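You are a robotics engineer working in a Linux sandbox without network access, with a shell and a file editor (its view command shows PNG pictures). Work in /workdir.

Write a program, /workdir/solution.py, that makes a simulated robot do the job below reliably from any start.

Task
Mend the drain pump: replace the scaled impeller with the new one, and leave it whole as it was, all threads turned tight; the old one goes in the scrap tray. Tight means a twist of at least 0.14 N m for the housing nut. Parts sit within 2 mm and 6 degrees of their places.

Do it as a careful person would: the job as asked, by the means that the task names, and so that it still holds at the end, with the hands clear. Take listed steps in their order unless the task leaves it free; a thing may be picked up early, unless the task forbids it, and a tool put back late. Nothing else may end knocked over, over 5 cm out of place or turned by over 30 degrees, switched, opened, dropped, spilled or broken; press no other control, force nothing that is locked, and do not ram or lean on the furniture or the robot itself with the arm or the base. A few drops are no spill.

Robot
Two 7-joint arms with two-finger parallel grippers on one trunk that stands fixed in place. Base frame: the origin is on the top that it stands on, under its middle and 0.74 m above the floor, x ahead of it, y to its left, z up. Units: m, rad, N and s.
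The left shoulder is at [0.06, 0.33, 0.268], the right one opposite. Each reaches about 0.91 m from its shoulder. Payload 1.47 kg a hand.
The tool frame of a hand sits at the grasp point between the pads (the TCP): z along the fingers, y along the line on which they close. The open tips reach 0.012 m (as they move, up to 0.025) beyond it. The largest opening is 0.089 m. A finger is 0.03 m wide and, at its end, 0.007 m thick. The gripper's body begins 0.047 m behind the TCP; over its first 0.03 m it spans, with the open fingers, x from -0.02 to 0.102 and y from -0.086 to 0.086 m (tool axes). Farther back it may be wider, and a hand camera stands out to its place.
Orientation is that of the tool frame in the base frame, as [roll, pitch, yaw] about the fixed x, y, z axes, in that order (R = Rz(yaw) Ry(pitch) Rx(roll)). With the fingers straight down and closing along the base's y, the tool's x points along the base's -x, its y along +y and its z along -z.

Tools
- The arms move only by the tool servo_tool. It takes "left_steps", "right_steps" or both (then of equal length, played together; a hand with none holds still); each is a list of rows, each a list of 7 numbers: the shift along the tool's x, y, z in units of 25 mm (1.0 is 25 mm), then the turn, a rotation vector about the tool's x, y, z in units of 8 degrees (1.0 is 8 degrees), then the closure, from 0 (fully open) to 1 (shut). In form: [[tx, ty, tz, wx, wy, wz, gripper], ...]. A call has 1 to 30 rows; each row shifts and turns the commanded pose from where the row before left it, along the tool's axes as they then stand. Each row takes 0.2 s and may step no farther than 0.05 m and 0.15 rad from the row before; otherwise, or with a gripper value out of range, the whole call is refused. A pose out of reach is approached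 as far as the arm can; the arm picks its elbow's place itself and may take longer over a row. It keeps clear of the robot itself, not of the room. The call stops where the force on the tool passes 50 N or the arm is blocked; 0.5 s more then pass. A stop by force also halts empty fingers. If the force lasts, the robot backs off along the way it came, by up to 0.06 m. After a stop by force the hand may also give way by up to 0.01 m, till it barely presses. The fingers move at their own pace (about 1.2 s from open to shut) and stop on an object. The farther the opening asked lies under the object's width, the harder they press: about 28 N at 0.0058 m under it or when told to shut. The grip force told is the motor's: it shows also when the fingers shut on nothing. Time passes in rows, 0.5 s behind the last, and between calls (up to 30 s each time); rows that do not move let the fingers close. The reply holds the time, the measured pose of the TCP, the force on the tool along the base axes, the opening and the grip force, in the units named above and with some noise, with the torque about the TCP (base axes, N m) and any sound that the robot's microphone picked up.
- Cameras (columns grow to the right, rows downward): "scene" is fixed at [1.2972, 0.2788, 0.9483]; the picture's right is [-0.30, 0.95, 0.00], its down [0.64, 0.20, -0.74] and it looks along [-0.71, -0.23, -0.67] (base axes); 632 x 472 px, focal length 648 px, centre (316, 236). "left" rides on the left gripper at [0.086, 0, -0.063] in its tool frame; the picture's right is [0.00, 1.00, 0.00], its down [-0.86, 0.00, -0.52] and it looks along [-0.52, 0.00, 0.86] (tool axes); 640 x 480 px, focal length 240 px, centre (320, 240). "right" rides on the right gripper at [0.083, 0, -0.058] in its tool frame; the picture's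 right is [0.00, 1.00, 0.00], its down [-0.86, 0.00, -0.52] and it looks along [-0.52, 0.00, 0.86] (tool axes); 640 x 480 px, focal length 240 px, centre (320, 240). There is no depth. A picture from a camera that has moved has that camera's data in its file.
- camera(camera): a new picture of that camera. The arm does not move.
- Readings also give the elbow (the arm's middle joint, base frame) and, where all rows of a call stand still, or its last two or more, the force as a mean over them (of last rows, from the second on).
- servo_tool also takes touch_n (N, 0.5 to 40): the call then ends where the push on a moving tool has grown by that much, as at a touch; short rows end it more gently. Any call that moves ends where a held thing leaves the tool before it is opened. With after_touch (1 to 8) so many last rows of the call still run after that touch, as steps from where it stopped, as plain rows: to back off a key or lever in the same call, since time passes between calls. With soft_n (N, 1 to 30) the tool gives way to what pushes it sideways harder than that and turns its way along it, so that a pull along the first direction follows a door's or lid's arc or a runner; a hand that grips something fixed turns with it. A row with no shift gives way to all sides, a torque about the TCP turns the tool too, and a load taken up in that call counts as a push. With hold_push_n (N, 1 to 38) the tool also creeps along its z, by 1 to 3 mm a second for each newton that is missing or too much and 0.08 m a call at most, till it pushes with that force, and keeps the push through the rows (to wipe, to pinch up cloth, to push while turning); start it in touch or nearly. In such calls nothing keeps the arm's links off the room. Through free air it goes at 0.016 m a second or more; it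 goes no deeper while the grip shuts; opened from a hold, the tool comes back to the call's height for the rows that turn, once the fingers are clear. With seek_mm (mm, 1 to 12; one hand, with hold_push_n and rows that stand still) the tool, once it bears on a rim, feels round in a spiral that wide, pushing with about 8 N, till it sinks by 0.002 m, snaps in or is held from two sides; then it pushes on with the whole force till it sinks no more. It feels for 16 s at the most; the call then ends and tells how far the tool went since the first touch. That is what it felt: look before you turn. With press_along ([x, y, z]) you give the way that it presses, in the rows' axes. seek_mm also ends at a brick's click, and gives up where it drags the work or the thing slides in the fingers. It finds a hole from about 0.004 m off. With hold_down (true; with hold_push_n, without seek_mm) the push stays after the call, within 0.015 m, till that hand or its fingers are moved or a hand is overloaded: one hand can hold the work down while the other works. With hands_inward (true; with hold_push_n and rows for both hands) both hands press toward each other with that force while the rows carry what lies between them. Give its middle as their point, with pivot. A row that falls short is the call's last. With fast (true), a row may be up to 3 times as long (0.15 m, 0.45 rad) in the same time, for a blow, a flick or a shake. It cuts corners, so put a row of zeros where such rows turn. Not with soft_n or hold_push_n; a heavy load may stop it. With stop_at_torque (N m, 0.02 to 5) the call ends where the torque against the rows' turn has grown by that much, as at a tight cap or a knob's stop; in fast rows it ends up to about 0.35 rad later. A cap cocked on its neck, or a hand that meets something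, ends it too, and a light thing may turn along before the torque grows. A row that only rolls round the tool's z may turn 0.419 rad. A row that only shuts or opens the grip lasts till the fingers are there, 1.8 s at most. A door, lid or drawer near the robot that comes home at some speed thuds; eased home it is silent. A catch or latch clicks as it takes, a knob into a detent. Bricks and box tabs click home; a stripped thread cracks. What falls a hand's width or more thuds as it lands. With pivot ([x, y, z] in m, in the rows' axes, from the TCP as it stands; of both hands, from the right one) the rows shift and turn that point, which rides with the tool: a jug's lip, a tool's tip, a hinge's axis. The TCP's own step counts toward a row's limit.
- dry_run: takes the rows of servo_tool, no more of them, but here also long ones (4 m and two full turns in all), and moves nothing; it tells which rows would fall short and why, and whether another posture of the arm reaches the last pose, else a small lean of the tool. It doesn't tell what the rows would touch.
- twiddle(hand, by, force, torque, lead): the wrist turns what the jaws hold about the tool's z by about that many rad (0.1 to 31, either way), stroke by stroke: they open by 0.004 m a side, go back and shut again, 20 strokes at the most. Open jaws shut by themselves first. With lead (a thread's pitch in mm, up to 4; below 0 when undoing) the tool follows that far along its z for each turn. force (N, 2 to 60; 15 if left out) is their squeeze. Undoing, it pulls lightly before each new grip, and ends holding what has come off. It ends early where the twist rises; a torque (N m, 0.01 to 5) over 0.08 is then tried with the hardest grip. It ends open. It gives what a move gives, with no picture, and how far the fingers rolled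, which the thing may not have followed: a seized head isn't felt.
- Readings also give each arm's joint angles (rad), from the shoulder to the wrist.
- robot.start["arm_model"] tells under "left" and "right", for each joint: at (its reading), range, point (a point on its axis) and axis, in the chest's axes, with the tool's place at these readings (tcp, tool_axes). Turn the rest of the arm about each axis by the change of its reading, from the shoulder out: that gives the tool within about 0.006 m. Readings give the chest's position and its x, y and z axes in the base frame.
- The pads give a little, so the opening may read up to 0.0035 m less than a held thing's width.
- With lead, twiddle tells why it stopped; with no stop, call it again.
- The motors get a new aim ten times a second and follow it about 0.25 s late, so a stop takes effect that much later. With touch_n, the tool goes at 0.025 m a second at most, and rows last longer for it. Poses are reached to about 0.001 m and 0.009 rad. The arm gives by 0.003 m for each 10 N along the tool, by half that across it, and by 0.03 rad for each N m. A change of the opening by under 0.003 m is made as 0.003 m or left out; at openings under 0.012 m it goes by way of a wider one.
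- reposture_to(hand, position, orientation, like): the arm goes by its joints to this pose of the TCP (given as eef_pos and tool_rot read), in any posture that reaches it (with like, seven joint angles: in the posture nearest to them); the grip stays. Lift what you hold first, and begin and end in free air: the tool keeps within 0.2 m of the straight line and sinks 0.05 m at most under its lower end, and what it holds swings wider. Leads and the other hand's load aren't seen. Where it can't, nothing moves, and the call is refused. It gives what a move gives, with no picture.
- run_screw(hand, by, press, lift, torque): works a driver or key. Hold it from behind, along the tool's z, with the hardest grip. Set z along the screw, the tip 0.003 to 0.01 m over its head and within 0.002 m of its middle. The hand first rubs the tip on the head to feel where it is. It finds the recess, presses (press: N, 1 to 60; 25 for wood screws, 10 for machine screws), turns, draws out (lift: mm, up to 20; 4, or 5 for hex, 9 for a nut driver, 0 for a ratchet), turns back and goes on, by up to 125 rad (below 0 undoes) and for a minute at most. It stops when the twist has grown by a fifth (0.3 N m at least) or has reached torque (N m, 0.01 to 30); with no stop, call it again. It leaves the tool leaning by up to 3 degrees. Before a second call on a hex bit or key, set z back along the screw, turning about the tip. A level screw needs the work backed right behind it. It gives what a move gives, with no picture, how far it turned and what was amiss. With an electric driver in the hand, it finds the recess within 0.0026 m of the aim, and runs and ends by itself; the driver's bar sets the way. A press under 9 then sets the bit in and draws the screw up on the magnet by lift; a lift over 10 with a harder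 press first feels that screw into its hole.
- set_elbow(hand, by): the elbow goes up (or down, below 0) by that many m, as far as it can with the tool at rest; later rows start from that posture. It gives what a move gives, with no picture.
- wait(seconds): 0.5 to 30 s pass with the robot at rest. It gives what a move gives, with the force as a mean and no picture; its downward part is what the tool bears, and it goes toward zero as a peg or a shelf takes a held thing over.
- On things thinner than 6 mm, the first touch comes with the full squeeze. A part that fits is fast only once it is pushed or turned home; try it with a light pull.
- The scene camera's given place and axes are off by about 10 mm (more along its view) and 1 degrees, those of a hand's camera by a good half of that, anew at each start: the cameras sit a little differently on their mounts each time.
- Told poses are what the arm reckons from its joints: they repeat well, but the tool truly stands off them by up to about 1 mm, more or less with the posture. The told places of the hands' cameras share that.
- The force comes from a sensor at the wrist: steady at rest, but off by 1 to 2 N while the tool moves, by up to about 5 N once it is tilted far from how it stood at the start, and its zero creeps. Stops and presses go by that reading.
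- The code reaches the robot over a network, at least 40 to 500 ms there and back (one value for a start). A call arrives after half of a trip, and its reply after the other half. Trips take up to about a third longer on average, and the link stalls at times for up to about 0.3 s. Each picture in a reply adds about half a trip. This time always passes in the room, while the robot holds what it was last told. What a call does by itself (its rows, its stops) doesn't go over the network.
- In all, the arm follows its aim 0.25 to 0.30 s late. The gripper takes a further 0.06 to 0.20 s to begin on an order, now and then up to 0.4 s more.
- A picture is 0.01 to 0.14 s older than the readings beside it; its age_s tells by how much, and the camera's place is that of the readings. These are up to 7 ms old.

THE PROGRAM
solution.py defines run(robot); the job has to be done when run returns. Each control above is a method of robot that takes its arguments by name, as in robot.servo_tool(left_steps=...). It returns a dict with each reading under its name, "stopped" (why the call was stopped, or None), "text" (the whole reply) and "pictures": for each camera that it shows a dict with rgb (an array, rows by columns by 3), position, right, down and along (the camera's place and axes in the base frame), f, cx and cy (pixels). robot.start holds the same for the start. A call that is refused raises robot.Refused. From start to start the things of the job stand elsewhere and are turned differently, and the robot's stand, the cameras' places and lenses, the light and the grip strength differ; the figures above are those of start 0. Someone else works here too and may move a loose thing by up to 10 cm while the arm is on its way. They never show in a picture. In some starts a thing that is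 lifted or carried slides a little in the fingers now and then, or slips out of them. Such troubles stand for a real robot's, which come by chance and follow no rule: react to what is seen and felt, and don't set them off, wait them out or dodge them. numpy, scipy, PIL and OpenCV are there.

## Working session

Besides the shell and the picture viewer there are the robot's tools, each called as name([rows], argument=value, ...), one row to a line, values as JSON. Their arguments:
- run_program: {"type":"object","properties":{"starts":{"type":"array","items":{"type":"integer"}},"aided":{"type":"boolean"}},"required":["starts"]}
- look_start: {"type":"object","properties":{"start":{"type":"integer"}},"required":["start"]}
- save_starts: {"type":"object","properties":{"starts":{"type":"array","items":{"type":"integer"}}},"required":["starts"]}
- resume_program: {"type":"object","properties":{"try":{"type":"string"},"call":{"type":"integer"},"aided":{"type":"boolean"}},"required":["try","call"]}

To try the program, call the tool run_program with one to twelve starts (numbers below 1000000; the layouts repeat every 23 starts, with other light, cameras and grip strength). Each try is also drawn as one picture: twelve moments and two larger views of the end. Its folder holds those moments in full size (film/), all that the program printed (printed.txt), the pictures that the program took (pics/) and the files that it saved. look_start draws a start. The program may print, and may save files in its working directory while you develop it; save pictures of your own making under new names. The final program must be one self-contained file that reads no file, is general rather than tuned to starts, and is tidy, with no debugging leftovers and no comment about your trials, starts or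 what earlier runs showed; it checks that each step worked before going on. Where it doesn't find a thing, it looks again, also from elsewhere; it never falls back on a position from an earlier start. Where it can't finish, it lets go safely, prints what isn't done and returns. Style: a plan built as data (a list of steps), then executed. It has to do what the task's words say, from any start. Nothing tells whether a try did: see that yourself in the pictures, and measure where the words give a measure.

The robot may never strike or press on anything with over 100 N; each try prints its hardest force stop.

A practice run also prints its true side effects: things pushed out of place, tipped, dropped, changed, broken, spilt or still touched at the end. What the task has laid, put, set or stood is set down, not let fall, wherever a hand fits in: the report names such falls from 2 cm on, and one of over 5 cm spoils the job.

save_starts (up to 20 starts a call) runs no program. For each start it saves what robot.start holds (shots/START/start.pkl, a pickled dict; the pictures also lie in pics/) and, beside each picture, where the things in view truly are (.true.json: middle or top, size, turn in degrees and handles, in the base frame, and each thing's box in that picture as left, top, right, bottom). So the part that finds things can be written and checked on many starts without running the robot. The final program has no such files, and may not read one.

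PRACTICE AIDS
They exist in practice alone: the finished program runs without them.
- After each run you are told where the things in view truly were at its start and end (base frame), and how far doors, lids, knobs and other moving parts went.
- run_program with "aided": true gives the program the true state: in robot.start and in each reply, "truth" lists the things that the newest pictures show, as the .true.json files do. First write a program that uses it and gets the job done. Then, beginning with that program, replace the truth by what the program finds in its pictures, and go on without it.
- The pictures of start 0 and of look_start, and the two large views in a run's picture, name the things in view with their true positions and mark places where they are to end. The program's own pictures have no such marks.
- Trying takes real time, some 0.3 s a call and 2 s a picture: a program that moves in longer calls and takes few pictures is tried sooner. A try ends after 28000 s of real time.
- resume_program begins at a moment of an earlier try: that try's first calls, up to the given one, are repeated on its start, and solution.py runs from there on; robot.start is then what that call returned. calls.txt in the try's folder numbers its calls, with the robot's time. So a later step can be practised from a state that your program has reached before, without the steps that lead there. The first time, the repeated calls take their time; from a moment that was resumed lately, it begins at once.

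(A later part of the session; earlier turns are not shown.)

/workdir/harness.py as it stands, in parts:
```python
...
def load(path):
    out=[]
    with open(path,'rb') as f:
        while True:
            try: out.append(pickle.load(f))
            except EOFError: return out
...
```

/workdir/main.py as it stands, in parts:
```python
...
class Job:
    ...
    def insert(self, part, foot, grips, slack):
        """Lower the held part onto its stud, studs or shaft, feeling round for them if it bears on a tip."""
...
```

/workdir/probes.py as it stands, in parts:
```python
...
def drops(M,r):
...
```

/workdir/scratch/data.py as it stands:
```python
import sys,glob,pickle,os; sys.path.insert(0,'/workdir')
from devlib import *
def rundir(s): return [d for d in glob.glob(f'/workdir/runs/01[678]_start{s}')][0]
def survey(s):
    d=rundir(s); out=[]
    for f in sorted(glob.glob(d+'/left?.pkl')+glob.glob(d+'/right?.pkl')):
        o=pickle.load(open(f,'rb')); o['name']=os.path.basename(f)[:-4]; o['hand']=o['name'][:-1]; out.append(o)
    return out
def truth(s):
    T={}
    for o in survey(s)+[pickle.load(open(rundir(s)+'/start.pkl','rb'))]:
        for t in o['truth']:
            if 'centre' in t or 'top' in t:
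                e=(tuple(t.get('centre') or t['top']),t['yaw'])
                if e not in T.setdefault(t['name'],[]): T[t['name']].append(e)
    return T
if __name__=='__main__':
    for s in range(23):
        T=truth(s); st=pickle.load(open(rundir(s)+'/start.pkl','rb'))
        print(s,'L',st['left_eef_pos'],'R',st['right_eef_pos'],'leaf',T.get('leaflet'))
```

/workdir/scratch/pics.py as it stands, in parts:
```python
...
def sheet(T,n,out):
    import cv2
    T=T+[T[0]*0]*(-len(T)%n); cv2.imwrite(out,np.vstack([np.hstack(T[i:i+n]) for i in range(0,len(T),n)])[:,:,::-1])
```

```bash
cd /workdir; cat src/d_job.py
```

```text
# ---------------------------------------------------------------------------- the job

HOVER = 0.055
UPRIGHT = (0.0,)
ANY_TILT = tuple(np.radians([0, -10, 10, -20, 20]))
SWEEPS = ((-1.5, -0.7, 0.1, 0.75, 1.3), (-1.1, -0.3, 0.45, 1.05, 1.45))
ATTEMPTS = 6


class Job:
    """The steps of the job. Each one starts from the known state, so it can be tried again."""

    def __init__(self, robot):
        self.room, link = Room(), Link(robot)
        self.arms = self.room.arms = [Arm(name, link, self.room) for name in ("left", "right")]
        self.worker = None
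        self.views = []
        self.parts = {}
        self.kept_free = {}

    def use(self, arm):
        self.room.other(arm).park()
        return arm

    # finding out how things stand

    def sweep(self, bearings):
        """Take pictures of the table with each hand in turn, from high above it."""
        arms = sorted(self.arms, key=lambda arm: arm.side * arm.point[1])
        shoulders = {arm: np.clip(arm.joints[0], -1.6, 1.4) for arm in arms}
        for arm in arms:
            arm.travel([arm.raised(shoulders[arm], -0.7)])
        for arm in arms:
            for bearing in bearings:
                arm.travel([arm.raised(shoulders[arm], bearing)])
                self.views.append(arm.look())
            arm.travel([arm.raised(shoulders[arm], -0.7)])

    def read_views(self):
        """Map the table and what stands on it from the sweeps' pictures; gives the new impeller's foot."""
        table = map_table(self.views)
        if self.room.pump is None:
            middle, bearing, score = spot_pump(self.views, table)
            if score < 1.0:
                raise Trouble("the pump is not in sight")
            pump = Thing("pump", middle, 0.078, 0.112, bearing + np.pi)
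        else:
            pump = self.room.pump
        elsewhere = on_table(table) & (distance_map(pump.foot) > 0.09)
        tray, tray_sure = peak(tray_score(self.views) * elsewhere)
        impeller, impeller_sure = peak(impeller_score(self.views) * elsewhere)
        leaflet = spot_leaflet(table, pump.foot)
        if tray_sure < 1.5 or impeller_sure < 0.6 or leaflet is None:
            raise Trouble("the scrap tray, the new impeller or the leaflet is not in sight")
        self.room.table, self.room.pump, self.room.leaflet = table, pump, leaflet
        self.room.tray = Thing("scrap tray", tray, 0.076, 0.025)
        return impeller

    def survey(self):
        self.sweep(SWEEPS[bool(self.views)])
        self.read_views()

    def viewpoints(self, arm, point, height):
        """Postures from which the hand's camera has the point clear of the fingers."""
        poses = [(at_height(point, height) - 0.045 * heading(yaw), pointing_down(yaw)) for yaw in YAWS]
        return arm.postures(poses, arm.opening, rises=())

    def calibrate_on_pump(self, arm):
        pump, views, yaws = self.room.pump, [], []
        self.use(arm)
        for height in (0.2, 0.16, 0.16, 0.19, 0.17, 0.18):
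            postures = self.viewpoints(arm, pump.foot, height)
            if not postures:
                continue
            postures.sort(key=lambda posture: -min([1.0] + [abs(wrap(yaw_of(posture.axes) - yaw)) for yaw in yaws]))
            yaws.append(yaw_of(arm.travel(postures).axes))
            views.append(arm.look())
            fit = len(views) >= 4 and calibrate(views, pump.foot, pump.yaw, 0.02)
            if fit:
                arm.mount[:], pump.foot, pump.yaw = fit
                arm.calibrated = True
                return
        raise Trouble(f"the {arm.name} hand has no good view of the nuts")

    def measure(self):
        """Choose the working arm, set both cameras right and list the parts."""
        pump = self.room.pump
        grips = nut_seats(pump.foot, pump.yaw) + (NUT.pinch + FINGERTIP) * UP

        def fitness(arm):
            turning_room = min(arm.turning_room(grip)[1] for grip in grips)
            shoulder_room = float(self.room.clearance(arm.pivots[1], []))
            return min(turning_room, 1.2) + 4 * min(shoulder_room, 0.16) - abs(apart(arm.base.foot, pump.foot) - 0.4)

        self.worker = max(self.arms, key=fitness)
        for arm in (self.room.other(self.worker), self.worker):
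            if not arm.calibrated:
                self.calibrate_on_pump(arm)
        impeller = self.read_views()

        def add(name, kind, locator, place, yaw=0.0):
            home = at_height(place, kind.seat)
            self.parts[name] = Part(name, home, kind.radius, kind.height, yaw, kind, locator, home, yaw)
            return self.parts[name]

        for name, seat in zip(NUTS, nut_seats(pump.foot, pump.yaw)):
            add(name, NUT, locate_nut, seat)
        add("scaled impeller", IMPELLER, locate_scaled, pump.foot)
        new = add("new impeller", IMPELLER, locate_impeller, pump.foot, pump.yaw + np.pi / 6)
        new.foot, new.place = impeller, "table"
        housing = add("housing", HOUSING, locate_housing, pump.foot, pump.yaw)
        housing.grip_yaws = [yaw for yaw in np.radians([0, 120, -120]) if self.grips(
            self.worker, housing, yaws=[housing.yaw + yaw])]
        self.room.parts = list(self.parts.values())
        for part, takers in ((housing, [self.worker]), (new, self.arms)):
            spot = self.free_spot(part, takers)
            if spot is not None:
                self.kept_free[part.kind] = Thing("spot", spot, max(part.radius, 0.04), 0.0)

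    def locate(self, view, part, foot, reach, yaw=None):
        twins = [each.foot for each in self.room.things() if each is not part and each.name in NUTS]
        return part.locator(view, Area(foot, reach, twins if part.kind is NUT else [], yaw))

    def find(self, arm, part):
        """Measure where a part stands, from above where it was."""
        view = arm.look()
        found = self.locate(view, part, part.foot, 0.015, part.yaw) or self.locate(view, part, part.foot, 0.13)
        if not found:
            part.place = "lost"
            raise Trouble(f"the {part.name} is not where it was")
        part.foot, part.yaw = found

    def search(self, part):
        """Look for a part from above where it was last seen, and then from all round there."""
        for point in [part.foot, *(part.foot + 0.14 * heading(np.arange(6) * np.pi / 3))]:
            for arm in (self.worker, self.room.other(self.worker)):
                postures = self.viewpoints(arm, point, 0.17)
                if postures:
                    self.use(arm).travel(postures)
                    found = self.locate(arm.look(), part, point, 0.13)
                    if found:
                        (part.foot, part.yaw), part.place = found, "table"
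                        return
                    break
        raise Trouble(f"the {part.name} cannot be found")

    # picking up and setting down

    def grips(self, arm, part, foot=None, yaws=None, tilts=UPRIGHT):
        """The postures, best first, in which an arm's fingers are round a part's neck."""
        foot = part.foot if foot is None else foot
        yaws = part.yaw + np.array(part.grip_yaws) if yaws is None else yaws
        poses = []
        for tilt in tilts:
            tips = foot + (part.kind.pinch + 0.015 * abs(np.sin(tilt))) * UP
            poses += [(tips - FINGERTIP * axes[:, 2], axes) for axes in (pointing_down(yaw, tilt) for yaw in yaws)]
        bearers = [thing for thing in (self.room.pump, self.room.tray) if foot[2] > 0.002
                   and apart(thing.foot, foot) < thing.radius]
        return arm.postures(poses, part.kind.opening, [part] + bearers)

    def grasp(self, arm, part, point):
        """From above a part, come down round it and shut the jaws."""
        if arm.move(point, touch_n=6):
            raise Trouble(f"the fingers met something on their way down to the {part.name}")
        arm.play(arm.jaws(0.0))
        if not arm.grips(part.kind):
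            raise Trouble(f"the {part.name} is not between the fingers")

    def note_hold(self, arm, part):
        """Note how a gripped part sits in the jaws, which centre it between them."""
        offset = arm.axes.T @ (part.foot - arm.point) * (1, 0, 1)
        arm.hold = Hold(part, offset, part.yaw - yaw_of(arm.axes), tilt_of(arm.axes))
        part.place = "hand"

    def pick(self, arm, part, grips):
        self.use(arm).play(arm.jaws(part.kind.opening))
        grip = arm.travel(grips, HOVER)
        if part.place == "table":
            self.find(arm, part)
            yaw = yaw_of(grip.axes)
            grips = self.grips(arm, part, yaws=[yaw], tilts=[tilt_of(grip.axes)])
            if not grips or apart(grips[0].point, grip.point) > 0.02:
                raise Trouble(f"the {part.name} has been moved")
            grip = grips[0]
            arm.move(grip.point + HOVER * UP, grip.axes)
        self.grasp(arm, part, grip.point)
        self.note_hold(arm, part)
        if arm.shift(HOVER * UP, touch_n=20):
            part.place = "pump" if part.foot[2] > 0.03 else "table"
            arm.release()
            raise Trouble(f"the {part.name} is stuck")

    def take(self, arm, part):
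        """Get a part upright into an arm's jaws, by way of a free spot where it cannot be had so."""
        for holder in self.arms:
            if holder.hold and (holder is not arm or holder.hold.part is not part or abs(holder.hold.tilt) > 0.05):
                self.lay_down(holder, arm)
        if part.place == "lost":
            self.search(part)
        if part.place != "hand" and not self.grips(arm, part):
            options = [(each, self.grips(each, part, tilts=ANY_TILT)) for each in (arm, self.room.other(arm))]
            options = [(each, grips) for each, grips in options if grips]
            if not options:
                raise Trouble(f"the {part.name} is out of reach")
            helper, grips = min(options, key=lambda option: round(abs(tilt_of(option[1][0].axes)), 2))
            self.pick(helper, part, grips)
            self.lay_down(helper, arm)
        if part.place != "hand":
            grips = self.grips(arm, part)
            if not grips:
                raise Trouble(f"the {part.name} is out of reach")
            self.pick(arm, part, grips)

    def free_spot(self, part, takers):
        """A bare, open spot near the pump where all the takers have room to grip a part, or None."""
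        room, outline = max(part.radius + 0.006, 0.045), on_table(self.room.table > 1.5)
        free = (ring_mean((self.room.table > 1.5) | ~outline, room) > 0.99) & (ring_mean(outline, 0.055) > 0.99)
        kept = [spot for kind, spot in self.kept_free.items() if kind is not part.kind]
        for thing in self.room.things() + kept:
            free &= distance_map(thing.foot) > thing.radius + room
        spots = GRID[::4, ::4][free[::4, ::4]]
        headroom = self.room.clearance(spots + 0.15 * UP, [arm.base for arm in self.arms])
        inland = ndimage.distance_transform_edt(outline)[::4, ::4][free[::4, ::4]] * CELL
        cost = distance_map(self.room.pump.foot, spots) + 0.3 * ramp(headroom, 0.2, 0.06)
        cost += 0.08 * ramp(inland, 0.12, 0.05) + 0.3 * ramp(spots[:, 0], 0.1, -0.05)
        for spot in spots[np.argsort(cost)]:
            if all(0.2 < apart(spot, arm.base.foot) < 0.66 and abs(arm.bearing(spot)) < 2.0 for arm in takers):
                choices = ({round(yaw_of(grip.axes), 2) for grip in self.grips(arm, part, spot, YAWS[::2])}
                           for arm in takers)
                if all(len(yaws) >= 5 for yaws in choices):
                    return spot
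        return None

    def lay_down(self, arm, *takers):
        """Set what an arm holds on a free spot, from where it and the takers can pick it up."""
        part = arm.hold.part
        spot = self.free_spot(part, {arm, *takers})
        grips = spot is not None and self.grips(arm, part, spot, YAWS, [arm.hold.tilt])
        if not grips:
            raise Trouble(f"there is no free spot for the {part.name}")
        self.set_down(arm, spot, grips, "table")

    def carry(self, arm, foot, grips, rise):
        """Bring the held part to some way above a place; gives the tool's point for it to be there."""
        goals = [Posture(foot - grip.axes @ arm.hold.offset, grip.axes, grip.joints) for grip in grips]
        return self.use(arm).travel(goals, rise).point

    def lower(self, arm, point, gently=0.012, beyond=0.004):
        """Come down until the held part touches something; gives how far above the point that was."""
        rows = arm.line(point + gently * UP, pace=0.005)
        rows += [arm.row(shift=-0.0012 * UP @ arm.aim[1])] * round((gently + beyond) / 0.0012)
        arm.play(rows + arm.still(), touch_n=3.5)
        return arm.point[2] - point[2]

    def let_go(self, arm, place):
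        hold = arm.hold
        part = hold.part
        part.yaw, part.place = yaw_of(arm.axes) + hold.yaw, place
        part.foot = at_height(arm.point + arm.axes @ hold.offset, {"pump": part.kind.seat, "tray": TRAY_FLOOR}.get(place, 0))
        arm.release()
        arm.shift(HOVER * UP)

    def set_down(self, arm, foot, grips, place):
        if self.lower(arm, self.carry(arm, foot, grips, HOVER)) > 0.015:
            raise Trouble(f"something is in the way under the {arm.hold.part.name}")
        self.let_go(arm, place)

    def insert(self, part, foot, grips, slack):
        """Lower the held part onto its stud, studs or shaft, feeling round for them if it bears on a tip."""
        arm, depth = self.worker, part.kind.guide - foot[2]
        point = self.carry(arm, foot, grips, depth + 0.02)
        self.lower(arm, point, depth + 0.005)
        for turn in (0.0, 0.03, -0.06) if part.kind is HOUSING else (0.0,):
            if arm.point[2] > point[2] + slack:
                if turn:
                    arm.play(arm.roll(turn) + arm.still())
                arm.play(arm.still(), hold_push_n=8, seek_mm=4)
        if arm.point[2] > point[2] + slack:
            arm.shift((depth + 0.02) * UP)
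            self.lay_down(arm)
            raise Trouble(f"the {part.name} did not go all the way down")

    # the steps

    def lay_aside(self, part):
        if part.place != "table":
            self.take(self.worker, part)
            self.lay_down(self.worker)

    def tray_grips(self, arm, part):
        """A place on the tray's floor where an arm can lay a part, with the postures for it, or None."""
        middle = at_height(self.room.tray.foot, TRAY_FLOOR)
        outward = (middle - arm.base.foot) / apart(middle, arm.base.foot) * (1, 1, 0)
        for tilts in (UPRIGHT, ANY_TILT):
            for foot in (middle, middle + 0.01 * outward, middle - 0.01 * outward):
                grips = self.grips(arm, part, foot, YAWS, tilts)
                if grips:
                    return foot, grips
        return None

    def scrap(self, part):
        tray = self.room.tray
        arms = [arm for arm in (self.worker, self.room.other(self.worker)) if self.tray_grips(arm, part)]
        if not arms:
            raise Trouble("the scrap tray is out of reach")
        arm = arms[0]
        self.take(arm, part)
        self.room.pump.height = 0.088
        foot, grips = self.tray_grips(arm, part)
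        self.carry(arm, foot, grips, 0.1)
        found = locate_tray(arm.look(), Area(tray.foot, 0.12))
        if not found or apart(found[0], tray.foot) > 0.02:
            tray.foot = found[0] if found else tray.foot
            raise Trouble("the scrap tray is not where it was")
        foot, tray.foot = foot + found[0] - tray.foot, found[0]
        self.set_down(arm, foot, grips, "tray")

    def seat(self, part):
        """Lower the new impeller onto its shaft, or the housing onto its studs."""
        arm = self.worker
        self.take(arm, part)
        turns = np.arange(6) * np.pi / 3 if part.kind is IMPELLER else np.zeros(1)
        grips = self.grips(arm, part, part.home, part.home_yaw + turns - arm.hold.yaw)
        if not grips:
            self.lay_down(arm)
            raise Trouble(f"the {part.name} cannot be seated as it is held")
        self.insert(part, part.home, grips, 0.002)
        self.let_go(arm, "pump")
        self.room.pump.height = 0.112 if part.kind is HOUSING else 0.088

    def turning_place(self, nut):
        posture, span = self.worker.turning_room(nut.home + (NUT.pinch + FINGERTIP) * UP)
        if posture is None:
            raise Trouble(f"there is no room to turn the {nut.name}")
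        return posture, span

    def regrip(self, nut, posture, roll):
        """With open jaws round a nut on its stud, roll to so far from a posture; then shut them."""
        arm = self.worker
        yaw = yaw_of(posture.axes)
        rows = arm.jaws(NUT.opening) + arm.line(posture.point, pointing_down(yaw_of(arm.aim[1])))
        arm.play(rows + arm.roll(roll - wrap(yaw_of(arm.aim[1]) - yaw)) + [arm.row()])
        rest = arm.twist
        arm.play(arm.jaws(0.0))
        if not arm.grips(NUT):
            raise Trouble(f"the {nut.name} is not between the fingers")
        return rest

    def reach_nut(self, nut, posture):
        arm = self.use(self.worker)
        arm.travel([posture], 0.035)
        arm.play(arm.jaws(NUT.opening))
        if arm.move(posture.point, touch_n=6):
            raise Trouble(f"the fingers met something on their way down to the {nut.name}")

    def stroke(self, nut, angle, pace=ROLL_ROW, **guards):
        """Turn the gripped nut, leading it along its thread. True where a guard ended the turn."""
        arm = self.worker
        wrist, yaw = arm.joints[6], yaw_of(arm.axes)
        lead = [arm.row(shift=(0, 0, -angle * PITCH / (2 * np.pi)))]
        stopped = arm.play(lead + arm.roll(angle, pace) + arm.still(), **guards)
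        roughly = arm.side * (wrist - arm.joints[6])
        nut.turned += roughly + wrap(yaw_of(arm.axes) - yaw - roughly)
        return stopped

    def unscrew(self, nut):
        if nut.place != "pump":
            return
        arm = self.worker
        posture, span = self.turning_place(nut)
        self.reach_nut(nut, posture)
        for _ in range(int(1.6 * THREAD_TURN / (2 * span)) + 1):
            self.regrip(nut, posture, -span)
            self.stroke(nut, 2 * span)
            if nut.turned > THREAD_TURN - 2 and not arm.shift(0.005 * UP, pace=0.0008, touch_n=4):
                nut.foot = nut.home + (THREAD_TURN / (2 * np.pi) * PITCH + 0.005) * UP
                self.note_hold(arm, nut)
                arm.shift(0.04 * UP)
                return
        raise Trouble(f"the {nut.name} does not come off")

    def start_nut(self, nut, posture, span):
        """Set a nut on its stud, down to where the thread begins, and turn it in."""
        arm = self.worker
        self.take(arm, nut)
        self.insert(nut, nut.home + THREAD_TURN / (2 * np.pi) * PITCH * UP, [posture], 0.003)
        arm.hold, nut.place, nut.foot, nut.turned = None, "pump", nut.home, THREAD_TURN
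        self.stroke(nut, -span)

    def tighten(self, nut, posture):
        """Turn a nut on in small steps until it is tight; gives the greatest twist that it took."""
        rest, twist = self.regrip(nut, posture, 0.4), 0.0
        for step in range(16):
            self.stroke(nut, -0.05)
            twist = max(twist, self.worker.twist - rest)
            if twist > TIGHT + 0.03 or (step > 5 and twist < 0.04):
                break
        return twist

    def screw_on(self, nut):
        posture, span = self.turning_place(nut)
        if nut.place == "pump":
            self.reach_nut(nut, posture)
        else:
            self.start_nut(nut, posture, span)
        wanted = TIGHT + 0.03
        for _ in range(int(1.6 * THREAD_TURN / (2 * span)) + 5):
            self.regrip(nut, posture, span)
            if nut.turned > 5:
                stopped = self.stroke(nut, -min(2 * span, nut.turned - 3), stop_at_torque=0.12)
            else:
                stopped = self.stroke(nut, -2 * span, 0.1, stop_at_torque=0.08)
            if stopped:
                twist = self.tighten(nut, posture)
                if twist > wanted:
                    self.worker.release()
                    self.worker.shift(0.04 * UP)
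                    return
                if twist > TIGHT:
                    wanted = max(wanted - 0.01, TIGHT + 0.01)
        raise Trouble(f"the {nut.name} does not come tight")

    def withdraw(self):
        for arm in self.arms:
            arm.park()

    # when a step goes wrong

    def back_off(self):
        """Raise a hand that is down among the things, opening it first unless it carries a part."""
        for arm in self.arms:
            if arm.point[2] < 0.15:
                if not arm.hold:
                    arm.release()
                arm.shift(0.05 * UP, touch_n=15)

    def attempt(self, step, *arguments):
        """Run a step, again after trouble. True once it has worked."""
        for tries in range(ATTEMPTS):
            try:
                if tries:
                    self.back_off()
                step(self, *arguments)
                return True
            except Trouble as trouble:
                print(f"  {trouble}")
        return False

    def give_up(self):
        self.back_off()
        for arm in self.arms:
            if arm.hold:
                self.lay_down(arm)
        self.withdraw()


NUTS = ("first nut", "second nut", "third nut")
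PLAN = [
    ("survey the table", Job.survey),
    ("measure the pump", Job.measure),
    *[step for nut in NUTS for step in ((f"unscrew the {nut}", Job.unscrew, nut),
                                        (f"lay the {nut} aside", Job.lay_aside, nut))],
    ("lift the housing off and lay it aside", Job.lay_aside, "housing"),
    ("put the scaled impeller in the scrap tray", Job.scrap, "scaled impeller"),
    ("set the new impeller on the shaft", Job.seat, "new impeller"),
    ("set the housing on the studs", Job.seat, "housing"),
    *[(f"screw the {nut} on tight", Job.screw_on, nut) for nut in NUTS],
    ("take the hands away", Job.withdraw),
]


def run(robot):
    job = Job(robot)
    for done, (title, step, *names) in enumerate(PLAN):
        print(title)
        if not job.attempt(step, *(job.parts[name] for name in names)):
            job.attempt(Job.give_up)
            print("Not done: " + "; ".join(title for title, *_ in PLAN[done:]))
            return
    print("The pump is mended.")
```

```bash
cd /workdir; cat harness.py probes.py solution.py; cat scratch/fit0.py; cat scratch/pics.py; cat scratch/lg.sh; ls scratch runs
```

```text
"""development harness: records calls, compares locators with the truth, replays a recording"""
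import sys,os,pickle,time,traceback,builtins,importlib.util
import numpy as np
np.set_printoptions(precision=4,suppress=True,linewidth=250)
def load(path):
    out=[]
    with open(path,'rb') as f:
        while True:
            try: out.append(pickle.load(f))
            except EOFError: return out
class Done(Exception): pass
class Rec:
    class Refused(Exception): pass
    def __init__(s,robot,replay=None,upto=0,out='.'):
        s.robot=robot; s.old=replay; s.upto=upto; s.n=0; s.k=0; s.job=None
        s.start=replay[0] if replay else robot.start; s.last=s.start; s.truth=s.start.get('truth'); s.title=''
        s.f=open(out+'/log.pkl','wb') if robot else None; s.txt=open(out+'/log.txt','w',buffering=1)
        s.dump(s.start); s.locs=open(out+'/locs.pkl','wb')
    def dump(s,x):
        if s.f: pickle.dump(x,s.f); s.f.flush()
    def note(s,*a): s.txt.write(' '.join(map(str,a))+'\n')
    def __getattr__(s,tool):
        def call(**kw):
            s.k+=1
            if s.old and s.n<s.upto:
                if s.k>=len(s.old): raise Done()
                t,k,o=s.old[s.k]
                if t!=tool: s.note('REPLAY MISMATCH',s.k,t,tool); raise Done('mismatch at %d: %s vs %s'%(s.n,t,tool))
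            elif s.robot is None: raise Done()
            else:
                try: o=getattr(s.robot,tool)(**kw)
                except s.robot.Refused as e: o=str(e)
            s.dump((tool,kw,o))
            if isinstance(o,str): s.note('REFUSED',tool,{k:np.round(v,3).tolist() for k,v in kw.items() if k in('position','like')},o); raise s.Refused(o)
            s.n+=1
            if 'left_eef_pos' in o: s.last=o
            if o.get('truth') is not None: s.truth=o['truth']
            s.line(tool,kw,o); return o
        return call
    def line(s,tool,kw,o):
        if tool=='camera': s.note(s.n,'camera',kw['camera']); return
        h=kw.get('hand') or ('left' if 'left_steps' in kw else 'right'); rows=kw.get(h+'_steps')
        g={k:v for k,v in kw.items() if k in('touch_n','stop_at_torque','hold_push_n','seek_mm')}
        if 'seek_mm' in kw: s.note('  SEEK',[l for l in o['text'].split('\n') if not l.startswith(('left_','right_','chest','time'))])
        d=''
        if rows: r=np.array(rows); d=f"{len(rows)}r dz{r[:,2].sum()*25:.1f} roll{np.radians(r[:,5].sum()*8):.2f} g{r[-1,6]:.2f}"
        elif 'like' in kw: d='like'+str(np.round(kw['like'],2).tolist())
        ex={k:v for k,v in o.items() if not k.startswith(('left','right','chest','stop')) and k not in('text','truth','pictures','time_s','stopped')}
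        s.note(s.n,f"t{o['time_s']:.0f}",h[0],tool[:5],d,g or '','p',o[h+'_eef_pos'],'q',np.round(o[h+'_joint angles'],2).tolist(),'F',o[h+'_contact_force'],'Tz',o[h+'_torque'][2],'w',o[h+'_gripper_width'],o[h+'_finger_force'],(o['stopped'] or '').split('; the comm')[0].replace('stopped in ','!').replace(f' ({h} hand)','')[:70],ex or '',s.held(h))
    def true(s,name,near):
        key={'housing':'pump housing'}.get(name,'housing nut' if 'nut' in name else name); c=[]
        for t in s.truth or []:
            if t['name']==key and 'centre' in t:
                yaw=np.radians(t['yaw']); p=np.array(t['centre'],float)
                if key=='pump housing': yaw-=np.pi/2; p[:2]-=0.006*np.array([np.cos(yaw),np.sin(yaw)])
                p[2]-={'pump housing':.025,'housing nut':.0145}.get(key,.013)
                c.append((p,yaw,t['tilt']))
        return min(c,key=lambda x:np.linalg.norm(x[0]-near)) if c else None
    def held(s,h):
        if not s.job: return ''
        a=s.job.arms[h=='right']
        if not a.hold: return ''
        from scipy.spatial.transform import Rotation
        p=np.array(s.last[h+'_eef_pos']); R=Rotation.from_euler('xyz',s.last[h+'_tool_rot']).as_matrix()
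        t=s.true(a.hold.part.name,p)
        if t is None: return ''
        return f"HELD {np.round((R.T@(t[0]-p)-a.hold.offset)*1e3,1).tolist()} tilt {t[2]}"
def drive(robot,assist=False,replay=None,upto=0,out='.',hook=None):
    spec=importlib.util.spec_from_file_location('main','/workdir/main.py'); M=importlib.util.module_from_spec(spec); sys.modules['main']=M; spec.loader.exec_module(M)
    if robot: open(out+'/main_used.py','w').write(open('/workdir/main.py').read())
    r=Rec(robot,load(replay) if replay else None,upto,out)
    init=M.Job.__init__
    def i2(self,rb): init(self,rb); r.job=self
    M.Job.__init__=i2
    def pr(*a):
        t=' '.join(map(str,a)); r.note('##',t)
        if t.startswith(' ') or t[0].isupper(): builtins.print(f"[{r.n} t{r.last['time_s']:.0f} {r.title}]",t)
        else: r.title=t
    M.print=pr
    loc=M.Job.locate
    def l2(self,view,part,foot,reach,yaw=None):
        f=loc(self,view,part,foot,reach,yaw); t=r.true(part.name,foot)
        pickle.dump(dict(k=r.k,name=part.name,foot=np.array(foot),reach=reach,yaw=yaw,mount=view.mount.copy(),found=f,true=t,place=part.place,title=r.title),r.locs); r.locs.flush()
        if t is None: r.note('  LOC',part.name,reach,f); return f
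        per={'housing':2*np.pi,'new impeller':np.pi/3}.get(part.name)
        inside=M.apart(t[0],foot)<reach
        e=None if f is None else (np.round((f[0]-t[0])*1e3,1).tolist(),round(float(np.degrees(M.wrap(f[1]-t[1],per))),1) if per else '')
        bad=(f is None and inside) or (f is not None and (M.apart(f[0],t[0])>(0.005 if 'scaled' in part.name else 0.002) or (part.name=='housing' and abs(e[1])>1.5)))
        r.note('  LOC',part.name,part.place,reach,'err',e,'off',np.round((t[0]-foot)*1e3,1).tolist(),'tilt',t[2],'MISS' if bad else '')
        if bad and assist: return (M.at_height(t[0],foot[2]),t[1]) if inside else None
        return f
    M.Job.locate=l2
    cal=M.calibrate
    def c2(*a):
        f=cal(*a); t=r.true('housing',a[1]); r.note('  CAL',f,t); return f
    M.calibrate=c2
    if hook: hook(M,r)
    t0=time.process_time()
    try: M.run(r)
    except Done as e: builtins.print('replay ended',e)
    except Exception: builtins.print(traceback.format_exc()[-1500:]); r.note(traceback.format_exc())
    builtins.print('end t',r.last['time_s'],'calls',r.n,'cpu',round(time.process_time()-t0))
    return M,r

def offsets(M,r):
    """aim beside the stud or shaft at each part's first try"""
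    ins=M.Job.insert; done=set(); rng=np.random.default_rng()
    def i2(self,part,foot,grips,slack):
        if part.name not in done:
            done.add(part.name); d=rng.uniform(0.0015,0.0035)*M.heading(rng.uniform(0,7)); foot=foot+d; r.note('  OFFSET',(d*1e3).round(1))
        return ins(self,part,foot,grips,slack)
    M.Job.insert=i2
import numpy as np
def drops(M,r):
    rng=np.random.default_rng()
    def sideviews(job):
        arm=job.worker; c=job.room.pump.foot
        for az in job.room.pump.yaw+np.radians([0,45,90,180,270]):
            poses=[(M.at_height(c,z)+d*M.heading(az),M.pointing_down(az+s)) for s in (1.0,-1.0) for z,d in((0.07,0.16),(0.09,0.17))]
            P=arm.postures(poses,arm.opening,rises=(0.05,))
            try:
                if P: job.use(arm).travel(P); r.note('SIDE'); arm.look()
            except M.Trouble as e: r.note(e)
    def truth(job,part):
        known=[p.foot for p in job.parts.values() if p is not part and p.kind is M.NUT]
        key={'housing':'pump housing'}.get(part.name,'housing nut' if 'nut' in part.name else part.name)
        c=[t for t in r.truth if t['name']==key and 'centre' in t and (key!='housing nut' or all(M.apart(t['centre'],k)>0.008 for k in known))]
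        return c[0] if c else None
    def around(job,point,heights,tag):
        arm=job.worker; yaws=[]
        for h in heights:
            P=job.viewpoints(arm,point,h) or job.viewpoints(arm,point,h+0.04) or job.viewpoints(arm,point,h+0.08)
            P.sort(key=lambda p:-min([1.8]+[abs(M.wrap(M.yaw_of(p.axes)-y)) for y in yaws]))
            try:
                if P: yaws.append(M.yaw_of(arm.travel(P).axes)); r.note(tag); arm.look(); yield
            except M.Trouble as e: r.note(e)
    def drop(job,part,where):
        arm=job.worker
        job.take(arm,part)
        if where=='table': foot=job.free_spot(part,[arm])+0.03*M.UP; tilts=[0.9] if part.kind is not M.HOUSING else [0.3]
        else:
            lo,hi={'edge':(0.05,0.085),'top':(0.0,0.05)}[where]
            foot=job.room.pump.foot+rng.uniform(lo,hi)*M.heading(rng.uniform(0,7))+0.125*M.UP; tilts=[0.0]
        if where=='table': foot[2]=0.09
        job.room.parts=[p for p in job.room.parts]
        poses=[(foot+0.045*M.UP,M.pointing_down(y,t)) for y in M.YAWS for t in tilts]
        arm.travel([p for p in arm.postures(poses,arm.opening,[job.room.pump],rises=()) if p.joints[5]>0.3] or arm.postures([(foot+0.045*M.UP,M.pointing_down(y)) for y in M.YAWS],arm.opening,[job.room.pump],rises=()),0.0 if where=='table' else 0.005)
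        arm.release(); part.place='lost'; point=M.at_height(arm.point,0); r.note('DROP',part.name,where,point)
        arm.play(arm.jaws(M.WIDEST)); t=None
        for _ in around(job,point,(0.2,0.2,0.2),'FAR '+part.name): t=truth(job,part) or t
        M.print(' ',part.name,where,point.round(3),t and (t['centre'],t['tilt'],t['yaw']))
        if t:
            part.foot=np.array(t['centre']); part.place='table'; part.foot[2]=max(0,part.foot[2]-part.height/2)
            for _ in around(job,M.at_height(part.foot,0),(0.12+part.foot[2],)*3,'NEAR '+part.name): pass
    J=M.Job; ch=lambda *a: str(rng.choice(a))
    def D(where): return lambda job,part: drop(job,part,where)
    M.ATTEMPTS=2
    M.PLAN[2:]=[('side',sideviews)]+[s for n,w in zip(M.NUTS,('table','edge',ch('table','top'))) for s in (('un',J.unscrew,n),('drop '+n,D(w),n))]+[
        ('drop housing',D(ch('edge','top')),'housing'),('drop new',D(ch('table','edge','table')),'new impeller'),('drop old',D(ch('table','edge')),'scaled impeller')]
    att=J.attempt
    J.attempt=lambda self,*a: att(self,*a) or True
import os; os.environ['OMP_NUM_THREADS']='1'
import sys; sys.path.insert(0,'/workdir')
import harness, probes
def run(robot): harness.drive(robot,assist=True,hook=probes.drops)
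import sys; sys.path.insert(0,'/workdir/scratch')
from pics import *
from main import *
import cv2,pickle,time,itertools
np.set_printoptions(precision=1,suppress=True,linewidth=200)
A=pickle.load(open('/workdir/scratch/drops.pkl','rb'))
SH={'nut':dict(drums=((0.007,0,0.019),(0.011,0.019,0.029)),bores=((0.0027,0,-1),(0.0027,0.029,1)),rests=(0,79,180),h=0.029,size=0.018),
 'impeller':dict(drums=((0.024,0,0.004),(0.017,0.004,0.013),(0.0075,0.013,0.026)),bores=((0.003,0,-1),),rests=(0,136),h=0.026,size=0.027),
 'housing':dict(drums=((0.063,0,0.005),(0.034,0.005,0.023),(0.016,0.023,0.05)),bores=((0.0115,0.05,1),),rests=(0,20),h=0.05,size=0.068)}
def corner_gap(out,over): return np.hypot(np.maximum(out,0),np.maximum(over,0))+np.minimum(np.maximum(out,over),0)
def ray_gap(eyes,rays,foot,axis,drums):
    rel=eyes-foot; start,rate,ahead,far=rel@axis,rays@axis+1e-9,(rel*rays).sum(-1),(rel*rel).sum(-1)
    nearest=(start*rate-ahead)/(1.0001-rate**2); level=start+nearest*rate; gaps=[]
    for radius,bottom,top in drums:
        for along in (level,np.clip(level,bottom,top)):
            t=(along-start)/rate
            out=np.sqrt(np.maximum(far+2*t*ahead+t*t-along**2,0))-radius
            gaps.append(np.maximum(out,np.maximum(along-top,bottom-along)) if along is level else out+np.where((level>bottom)&(level<top),1,0))
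    return np.min(gaps,0)
def feature(v,name):
    log=np.log(blur(v.rgb,0.8)+3); red,yellow=log[...,0]-log[...,1],log[...,1]-log[...,2]
    if 'nut' in name:
        u=np.median((yellow-red)[v.table]) if v.table.any() else 0
        return ramp(yellow-red-u,0.1,0.3)*ramp(yellow,0.05,0.2)*ramp(v.light,-1.6,-1.0)
    if 'scaled' in name:
        return ramp(np.sqrt(np.maximum(cv2.cornerMinEigenVal(v.light.astype(np.float32),7,3),0)),0.015,0.05)
    return v.grey*ramp(v.light,-0.5,0.1)
def lowest(foot,axis,drums): return min(foot[2]+z*axis[2]-r*np.hypot(*axis[:2]) for r,*e in drums for z in e)
def sil(eyes,rays,foot,axis,K,soft):
    s=ramp(ray_gap(eyes,rays,foot,axis,K['drums']),soft,-soft)
    for r,z,side in K['bores']:
        rate=rays@axis; c=foot+z*axis-eyes; hit=rays*((c@axis)/(rate+1e-9))[:,None]-c
        s=s*(1-ramp(np.linalg.norm(hit,axis=1)-r,soft,-soft)*ramp(-side*rate,0.1,0.4))
    return s
def fit(views,name,near,others=()):
    K=SH[name.split()[-1]]; half=K['size']+0.016; n=24; cell=half/n; E=[];R=[];F=[];OK=[]
    for v in views:
        d=near-v.eye; dist=np.linalg.norm(d); u=np.cross(d,v.told_axes[:,1]); u/=np.linalg.norm(u); w=np.cross(d/dist,u); g=np.arange(-n,n+1)*cell
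        P=near+g[:,None,None]*w+g[None,:,None]*-u
        F.append(v.sample(blur(feature(v,name),max(0.3,0.5*cell*v.focal/dist)),P).ravel()); OK.append(v.sample(np.ones(v.light.shape),P).ravel()>0.99)
        r=(P-v.eye).reshape(-1,3); R.append(r/np.linalg.norm(r,axis=1,keepdims=True)); E.append(np.tile(v.eye,(len(r),1)))
    E,R,F,OK=map(np.concatenate,(E,R,F,OK))
    for o in others: OK&=ray_gap(E,R,*o)>0.002
    e,r,f=E[OK],R[OK],F[OK]
    def pose(x): a=x[3:]/np.linalg.norm(x[3:]); return x[:3]-K['h']/2*a,a
    def res(x,soft,st=1):
        foot,a=pose(x); return np.r_[sil(e[::st],r[::st],foot,a,K,soft)-f[::st],3000*min(0,lowest(foot,a,K['drums'])),np.linalg.norm(x[3:])-1]
    fits=[]
    for t in np.radians(K['rests']):
        for az in np.arange(6 if 0.01<t<3.1 else 1)*np.pi/3:
            x=np.r_[near,np.sin(t)*heading(az)+np.cos(t)*UP]
            fits.append(least_squares(res,x,args=(2.5*cell,2),x_scale=[.01]*3+[.5]*3,max_nfev=15,diff_step=None,method='lm' if 0 else 'trf'))
    fits=[least_squares(res,q.x,args=(cell,),x_scale=[.01]*3+[.5]*3,max_nfev=15) for q in sorted(fits,key=lambda q:q.cost)[:3]]
    b=min(fits,key=lambda q:q.cost); foot,a=pose(b.x); S=sil(E,R,foot,a,K,cell); halo=ramp(ray_gap(E,R,foot,a,K['drums']),0.008,0.007)
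    iou=(np.minimum(S,F)*OK).sum()/(np.maximum(S,F*halo)*OK).sum()
    im=np.hstack(list((np.stack([F,S,~OK*0.5],-1)*255).astype(np.uint8).reshape(len(views),2*n+1,2*n+1,3)))
    return b.x[:3],a,iou,lowest(foot,a,K['drums']),im
if __name__=='__main__':
  T=[]; rng=np.random.default_rng(0)
  for (run,tag),ps in itertools.groupby(A,key=lambda p:(p['run'],p['tag'])):
    ps=list(ps); name=tag[5:]
    if not tag.startswith('NEAR') or len(ps)<3 or (len(sys.argv)>1 and sys.argv[1] not in name): continue
    vs=[view(p) for p in ps]; mid=np.mean([v.eye-0.04*heading(np.arctan2(*(-v.told_axes[1::-1,1]))) for v in vs],0)
    t=tr(ps[0],name,mid)
    if not t or t['centre'][2]<0: continue
    c=np.array(t['centre']); near=c+rng.normal(0,0.004,3); others=[]
    if c[2]<0.045 and 'housing' not in name: others.append((ps[0]['pump'][0],UP,((0.063,0.052,0.065),)))
    for o in ps[0]['truth']:
        if o['name']=='housing nut' and o is not t and o['tilt']<5: others.append((np.array(o['centre'])-0.0145*UP,UP,SH['nut']['drums']))
    t0=time.time(); m,a,iou,low,im=fit(vs,name,near,others)
    print(run[4:],name,'err',(m-c)*1e3,'tilt',round(np.degrees(np.arccos(a[2]))),t['tilt'],'az',round(np.degrees(np.arctan2(a[1],a[0]))),t['yaw'],'iou',round(iou,2),'low',round(low*1e3,1),'t',round(time.time()-t0,1))
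    T.append(cv2.resize(im,None,fx=3,fy=3,interpolation=cv2.INTER_NEAREST))
  sheet(T,4,'/workdir/scratch/c.png')
"""calibrated pictures of a run: pics(run) -> list of dict(k,n,view,truth,hand)"""
import sys; sys.path.insert(0,'/workdir')
import harness, numpy as np, main as M, re
def mounts(run):
    out={}; hand=None
    for l in open(f'/workdir/runs/{run}/log.txt'):
        if ' camera ' in l: hand=l.split()[-1]
        m=re.search(r'CAL \(array\(\[([^]]*)\]\), array\(\[([^]]*)\]\), np.float64\(([^)]*)\)',l)
        if m: out[hand]=np.array([float(x) for x in m[1].split(',')]); out['pump']=np.array([float(x) for x in m[2].split(',')]),float(m[3])
    return out
def pics(run):
    L=harness.load(f'/workdir/runs/{run}/log.pkl'); mo=mounts(run); n=0; out=[]
    for k,(t,kw,o) in enumerate(L[1:],1):
        if isinstance(o,str): continue
        n+=1
        if t=='camera' and kw['camera'] in mo:
            out.append(dict(k=k,n=n,hand=kw['camera'],pic=o['pictures'][kw['camera']],mount=mo[kw['camera']],truth=o.get('truth'),pump=mo['pump']))
    return out
def view(p): return M.View(p['pic'],p['mount'])
def tagged(run):
    tags={}; last=None
    for l in open(f'/workdir/runs/{run}/log.txt'):
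        if l.startswith(('SIDE','FAR','NEAR')): last=l.strip()
        elif ' camera ' in l:
            if last: tags[int(l.split()[0])]=last
            last=None
    out=[p for p in pics(run) if p['n'] in tags]
    for p in out: p['tag']=tags[p['n']]; p['run']=run
    return out
def tr(p,name,near):
    key={'housing':'pump housing'}.get(name,'housing nut' if 'nut' in name else name)
    c=[t for t in p['truth'] if t['name']==key and 'centre' in t]
    return min(c,key=lambda t:np.linalg.norm(np.array(t['centre'])[:2]-near[:2])) if c else None
def sheet(T,n,out):
    import cv2
    T=T+[T[0]*0]*(-len(T)%n); cv2.imwrite(out,np.vstack([np.hstack(T[i:i+n]) for i in range(0,len(T),n)])[:,:,::-1])
#!/bin/sh
# lg.sh run from to
sed -E "s/\{.(left|right) joints allow[^}]*\}//; s/\{'touch_n': ([0-9.]+)\}/T\1/; s/\{'stop_at_torque': ([0-9.]+)\}/Q\1/; s/, /,/g; s/stopped because //" runs/$1/log.txt | awk -v a=$2 -v b=$3 '{ if ($1 ~ /^[0-9]+$/) n=$1; if (n>=a && n<=b) print }' | cut -c1-${4:-230}
runs:
003_start0
004_start0
005_start0
006_start0
007_start0
008_start0
009_start0
010_start0
011_start0
012_start0
013_start12
014_start12
015_start0
016_start0
016_start2
016_start7
016_start8
017_start1
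017_start10
017_start11
017_start12
017_start13
017_start14
017_start15
017_start3
017_start4
017_start5
017_start6
017_start9
018_start16
018_start17
018_start18
018_start19
018_start20
018_start21
018_start22
020_start0
020_start16
020_start3
020_start8
021_start16
022_start1
022_start10
022_start13
022_start15
022_start16
022_start22
022_start3
022_start4
023_start0
023_start12
023_start14
023_start16
023_start17
023_start18
023_start20
023_start6

scratch:
__pycache__
aim.py
ba0.py
ba1.py
c.png
c2.png
crop.py
data.py
dbg.py
dims.py
drops.pkl
fit0.py
grid.py
k1.py
k2.py
kin.py
l0.png
l1.png
l1.py
l2.png
l3.png
leaf.py
lg.sh
loct.py
locv.py
m0.png
m1.png
m1.txt
m2.png
m2.txt
m3.png
m8.png
mock.py
mockall.sh
mont.py
ov.py
pics.py
ref.py
sv.py
sv2.py
t1.py
t2.py
t3.py
t4.py
tm.py
tq.py
x0.npy
```

```bash
cd /workdir; cat scratch/mock.py scratch/mockall.sh; cat devlib.py | head -80
```

```text
"""kinematic mock: checks the planning on all layouts"""
import sys,time,pickle,copy; sys.path.insert(0,'/workdir'); sys.path.insert(0,'/workdir/scratch')
import main; from main import *
import data
np.set_printoptions(precision=3,suppress=True,linewidth=200)
class Fake:
    class Refused(Exception): pass
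    def __init__(s,st):
        s.start=pickle.load(open(data.rundir(st)+'/start.pkl','rb')); s.r={k:v for k,v in s.start.items() if k not in('pictures',)}
        s.neck=0; s.t=0; s.mingap=(1,''); s.log=[]; s.calls=0
    def bind(s,job): s.job=job; s.arms={a.name:a for a in job.arms}
    def setq(s,h,q):
        a=s.arms[h]; _,_,p,ax=a.forward(q[None]); s.r=dict(s.r)
        s.r[h+'_joint angles']=q.tolist(); s.r[h+'_eef_pos']=p[0].tolist(); s.r[h+'_tool_rot']=Rotation.from_matrix(ax[0]).as_euler('xyz').tolist()
        if s.job.room.leaflet is not None:
            c,r=a.balls(q[None],a.opening); g=(leaflet_gap(c,s.job.room.leaflet)-r).min()
            if g<s.mingap[0]: s.mingap=(g,h,q)
    def reposture_to(s,hand,position,orientation,like):
        s.calls+=1; s.t+=3; s.setq(hand,np.array(like)); s.r['stopped']=None; return s.r
    def servo_tool(s,left_steps=None,right_steps=None,**g):
        h='left' if left_steps else 'right'; rows=left_steps or right_steps; a=s.arms[h]; s.calls+=1
        q=np.array(s.r[h+'_joint angles']); _,_,p,ax=a.forward(q[None]); p,ax=p[0],ax[0]
        assert len(rows)<=30
        s.t+=0.9
        for r in rows:
            d=np.array(r[:3])*0.025; w=np.radians(np.array(r[3:6])*8); s.t+=max(0.2,np.linalg.norm(d)/0.025 if 'touch_n' in g else 0)
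            assert np.linalg.norm(d)<=0.05 and (np.linalg.norm(w)<=0.15 or (np.abs(r[:5]).max()==0 and abs(w[2])<=0.419)),r
            assert 0<=r[6]<=1
            p=p+ax@d; ax=ax@Rotation.from_rotvec(w).as_matrix()
            if np.abs(r[:6]).max()>0:
                q0=q; q,ok=a.inverse(p[None],ax[None],q[None]); q=q[0]
                if not ok[0] and (abs(q[6])>3.05 or np.linalg.norm(a.forward(q[None])[2][0]-p)>0.002) or abs(q[6]-q0[6])>1: print('   !! row not reached',h,q,p)
                s.setq(h,q)
        s.r=dict(s.r); w=(1-rows[-1][6])*WIDEST
        if w<0.001: w=s.neck
        s.r[h+'_gripper_width']=w; s.r['stopped']=None
        if 'stop_at_torque' in g and s.nut.turned<4.5: s.r['stopped']='torque'
        s.r[h+'_torque']=[0,0,0.2 if w==s.neck else 0]
        return s.r
    def camera(s,camera): s.t+=0.5; return {'pictures':{camera:None}}
def runmock(st,verbose=False):
    f=Fake(st); job=Job(f); f.bind(job); T=data.truth(st)
    views=[View(o['pic'],np.zeros(6)) for o in data.survey(st)]
    Arm.look=lambda self: f.camera(self.name)
    rv=Job.read_views
    def read(self): self.views=views; return rv(self)
    job.read_views=lambda: read(job)
    (c,yaw),=T['pump housing'][:1]; yaw=np.radians(yaw-90); mid=at_height(c,0)-0.006*heading(yaw)
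    main.calibrate=lambda *a:(np.zeros(6),mid,yaw)
    job.locate=lambda view,part,foot,reach,yaw=None:(foot,part.yaw if yaw is None else yaw)
    main.locate_tray=lambda v,a:(at_height(T['scrap tray'][0][0],0),0)
    main.locate_scaled=lambda v,a:(1,0)
    def lower(arm,point,*a): arm.move(point); return 0
    job.lower=lower
    out=[]
    pk=Job.pick; sd=Job.set_down
    def pick(arm,part,grips): grip=grips[0]; f.neck=part.kind.neck; out.append(f"{arm.name[0]}^{part.name[:3]}"+(f"t{np.degrees(tilt_of(grip.axes)):.0f}" if abs(tilt_of(grip.axes))>.05 else '')+(f"s{grip.joints[2]:.1f}" if grip.joints[2] else '')); pk(job,arm,part,grips)
    def setd(arm,foot,grips,place): grip=grips[0]; out.append(f"{arm.name[0]}v{place[:2]}{foot[:2].round(2)}"+(f"t{np.degrees(tilt_of(grip.axes)):.0f}" if abs(tilt_of(grip.axes))>.05 else '')); sd(job,arm,foot,grips,place)
    job.pick=pick; job.set_down=setd
    t0=time.time(); ok=True
    for title,step,*names in PLAN:
        parts=[job.parts[n] for n in names]
        if parts: f.neck=parts[0].kind.neck; f.nut=parts[0]
        if verbose: print(title,round(f.t),round(time.time()-t0,1))
        if not job.attempt(step,*parts): print('FAILED',title); ok=False; break
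    spans=[round(job.turning_place(job.parts[n])[1],1) for n in NUTS] if ok else 0
    print(st,job.worker and job.worker.name,[round(float(job.room.clearance(a.pivots[1],[])),2) for a in job.arms],'spans',spans,'t',round(f.t),'calls',f.calls,'cpu',round(time.time()-t0),'leafgap',round(f.mingap[0],3),' '.join(out))
if __name__=='__main__':
    for st in sys.argv[1:]:
        try: runmock(int(st),len(sys.argv)==2)
        except Exception as e:
            if len(sys.argv)==2: raise
            print(st,'EXC',repr(e))
cd /workdir
(timeout 560 python3 scratch/mock.py 0 1 2 3 4 5 6 7 8 9 10 11 > scratch/m1.txt 2>&1 & timeout 560 python3 scratch/mock.py 12 13 14 15 16 17 18 19 20 21 22 > scratch/m2.txt 2>&1; wait); cat scratch/m1.txt scratch/m2.txt | grep -v '^    \|\^^' | uniq -c | cut -c6-${1:-330}
import numpy as np, pickle, cv2
from scipy.spatial.transform import Rotation as Rot
np.set_printoptions(precision=4,suppress=True,linewidth=200)
def rpy(r): return Rot.from_euler('xyz',r).as_matrix()
def down(yaw,tilt=0.):
    return Rot.from_euler('z',yaw).as_matrix()@Rot.from_euler('y',tilt).as_matrix()@np.diag([-1.,1,-1])
class Dev:
    def __init__(s,robot):
        s.r=robot; s.last=robot.start; s.grip={'left':0.,'right':0.}; s.n=0; s.log=[]
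    def call(s,name,show=False,**k):
        o=getattr(s.r,name)(**k)
        if 'left_eef_pos' in o: s.last=o
        s.log.append((name,k,{a:b for a,b in o.items() if a!='pictures'}))
        if show: print('>>',name,{a:b for a,b in k.items() if 'steps' not in a},'\n',o['text'],'\npics',list(o.get('pictures',{})))
        return o
    def pose(s,h): return np.array(s.last[h+'_eef_pos']),rpy(s.last[h+'_tool_rot'])
    def rows(s,p0,R0,p1,R1,g,step=0.03,ang=0.14,n=None):
        rv=Rot.from_matrix(R0.T@R1).as_rotvec(); d=np.array(p1)-p0
        if n is None: n=max(1,int(np.ceil(max(np.linalg.norm(d)/step,np.linalg.norm(rv)/ang))))
        out=[];R=R0
        for i in range(n):
            out.append([*map(float,R.T@d/n/0.025),*map(float,np.degrees(rv/n)/8),float(g)])
            R=R@Rot.from_rotvec(rv/n).as_matrix()
        return out
    def go(s,h,p,R=None,g=None,step=0.03,show=False,**k):
        p0,R0=s.pose(h)
        if R is None: R=R0
        if g is not None: s.grip[h]=g
        rows=s.rows(p0,R0,p,R,s.grip[h],step)
        for i in range(0,len(rows),30):
            o=s.call('servo_tool',show,**{h+'_steps':rows[i:i+30]},**k)
            if o['stopped']: break
        s.st(h,'go %s'%np.round(p,4),o)
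        return o
    def st(s,h,tag,o=None):
        o=o or s.last
        print(tag,'| t',o['time_s'],'p',o[h+'_eef_pos'],'r',o[h+'_tool_rot'],'F',o[h+'_contact_force'],'T',o[h+'_torque'],'w',o[h+'_gripper_width'],o[h+'_finger_force'],'q',o[h+'_joint angles'],o['stopped'] or '')
    def close(s,h,g):
        s.grip[h]=g
        o=s.call('servo_tool',**{h+'_steps':[[0,0,0,0,0,0,g]]}); s.st(h,'grip %.3f'%g,o); return o
    def pic(s,cam,name):
        o=s.call('camera',camera=cam)
        p=o['pictures'][cam]
        pickle.dump({'pic':p,'state':{a:b for a,b in s.last.items() if a!='pictures'},'truth':o.get('truth')},open(f'{name}.pkl','wb'))
        cv2.imwrite(f'{name}.png',p['rgb'][:,:,::-1])
        return o

class Hand:
    """tracked commanded pose"""
    def __init__(s,d,h,g=0.):
        s.d=d; s.h=h; s.sync(); s.g=g
    def sync(s): s.p,s.R=s.d.pose(s.h)
    @property
    def F(s): return np.array(s.d.last[s.h+'_contact_force'])
    @property
    def T(s): return np.array(s.d.last[s.h+'_torque'])
    @property
    def pos(s): return s.d.pose(s.h)[0]
    def rows(s,p=None,R=None,g=None,n=None,step=0.03):
        p=s.p if p is None else np.array(p,float); R=s.R if R is None else R
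        if g is not None: s.g=g
        r=s.d.rows(s.p,s.R,p,R,s.g,n=n,step=step); s.p,s.R=p,R; return r
    def err(s,tag):
        p,R=s.d.pose(s.h); o=s.d.last; h=s.h
        ex={k:v for k,v in o.items() if not k.startswith(('left_','right_','chest','right joints','left joints')) and k not in('text','truth','pictures','time_s','stopped')}
        print(tag,'t',o['time_s'],'p',np.round(p*1e3,1),'e',np.round((p-s.p)*1e3,1),np.round(Rot.from_matrix(R@s.R.T).as_rotvec()*1e3,0),'F',o[h+'_contact_force'],'T',o[h+'_torque'],'w',o[h+'_gripper_width'],o[h+'_finger_force'],(o['stopped'] or '')[:75][25:],{k:v for k,v in ex.items() if not k.startswith('stop')} or '')
    def send(s,r,tag=None,**k):
        for i in range(0,len(r),30):
            o=s.d.call('servo_tool',**{s.h+'_steps':r[i:i+30]},**k)
            if o['stopped']: break
        if tag: s.err(tag)
        if o['stopped'] or 'hold_push_n' in k: s.sync()
        return o
    def go(s,p=None,R=None,g=None,tag=None,n=None,step=0.03,**k): return s.send(s.rows(p,R,g,n,step),tag,**k)
    def truth(s,name,cam=None,save='tmp'):
        t=[t for t in s.d.pic(cam or s.h,save)['truth'] if name in t['name'] and 'centre' in t]
        print('   truth',[(a['name'][:7],a['centre'],a['yaw'],a['tilt']) for a in t]); return t
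def yaw_of(R): return np.arctan2(-R[1,0],-R[0,0])
```

```bash
cd /workdir; cat > scratch/v1.py <<'E'
import sys; sys.path.insert(0,'/workdir/scratch')
from pics import *
import pickle,cv2,itertools
A=pickle.load(open('scratch/drops.pkl','rb'))
T=[]
for (run,tag),ps in itertools.groupby(A,key=lambda p:(p['run'],p['tag'])):
    ps=list(ps)
    if tag.startswith('NEAR') and 'impeller' in tag or tag.startswith('NEAR hous') and len(T)<4:
        T.append(cv2.resize(ps[0]['pic']['rgb'][20:290,140:500],None,fx=1,fy=1)); print(run,tag,end='; ')
sheet(T[:16],4,'scratch/c.png')
E
python3 scratch/v1.py
```

```text
023_start6 NEAR housing; 023_start6 NEAR new impeller; 023_start12 NEAR housing; 023_start12 NEAR new impeller; 023_start12 NEAR scaled impeller; 023_start17 NEAR scaled impeller; 023_start18 NEAR new impeller; 023_start18 NEAR scaled impeller; 023_start20 NEAR new impeller; 
```

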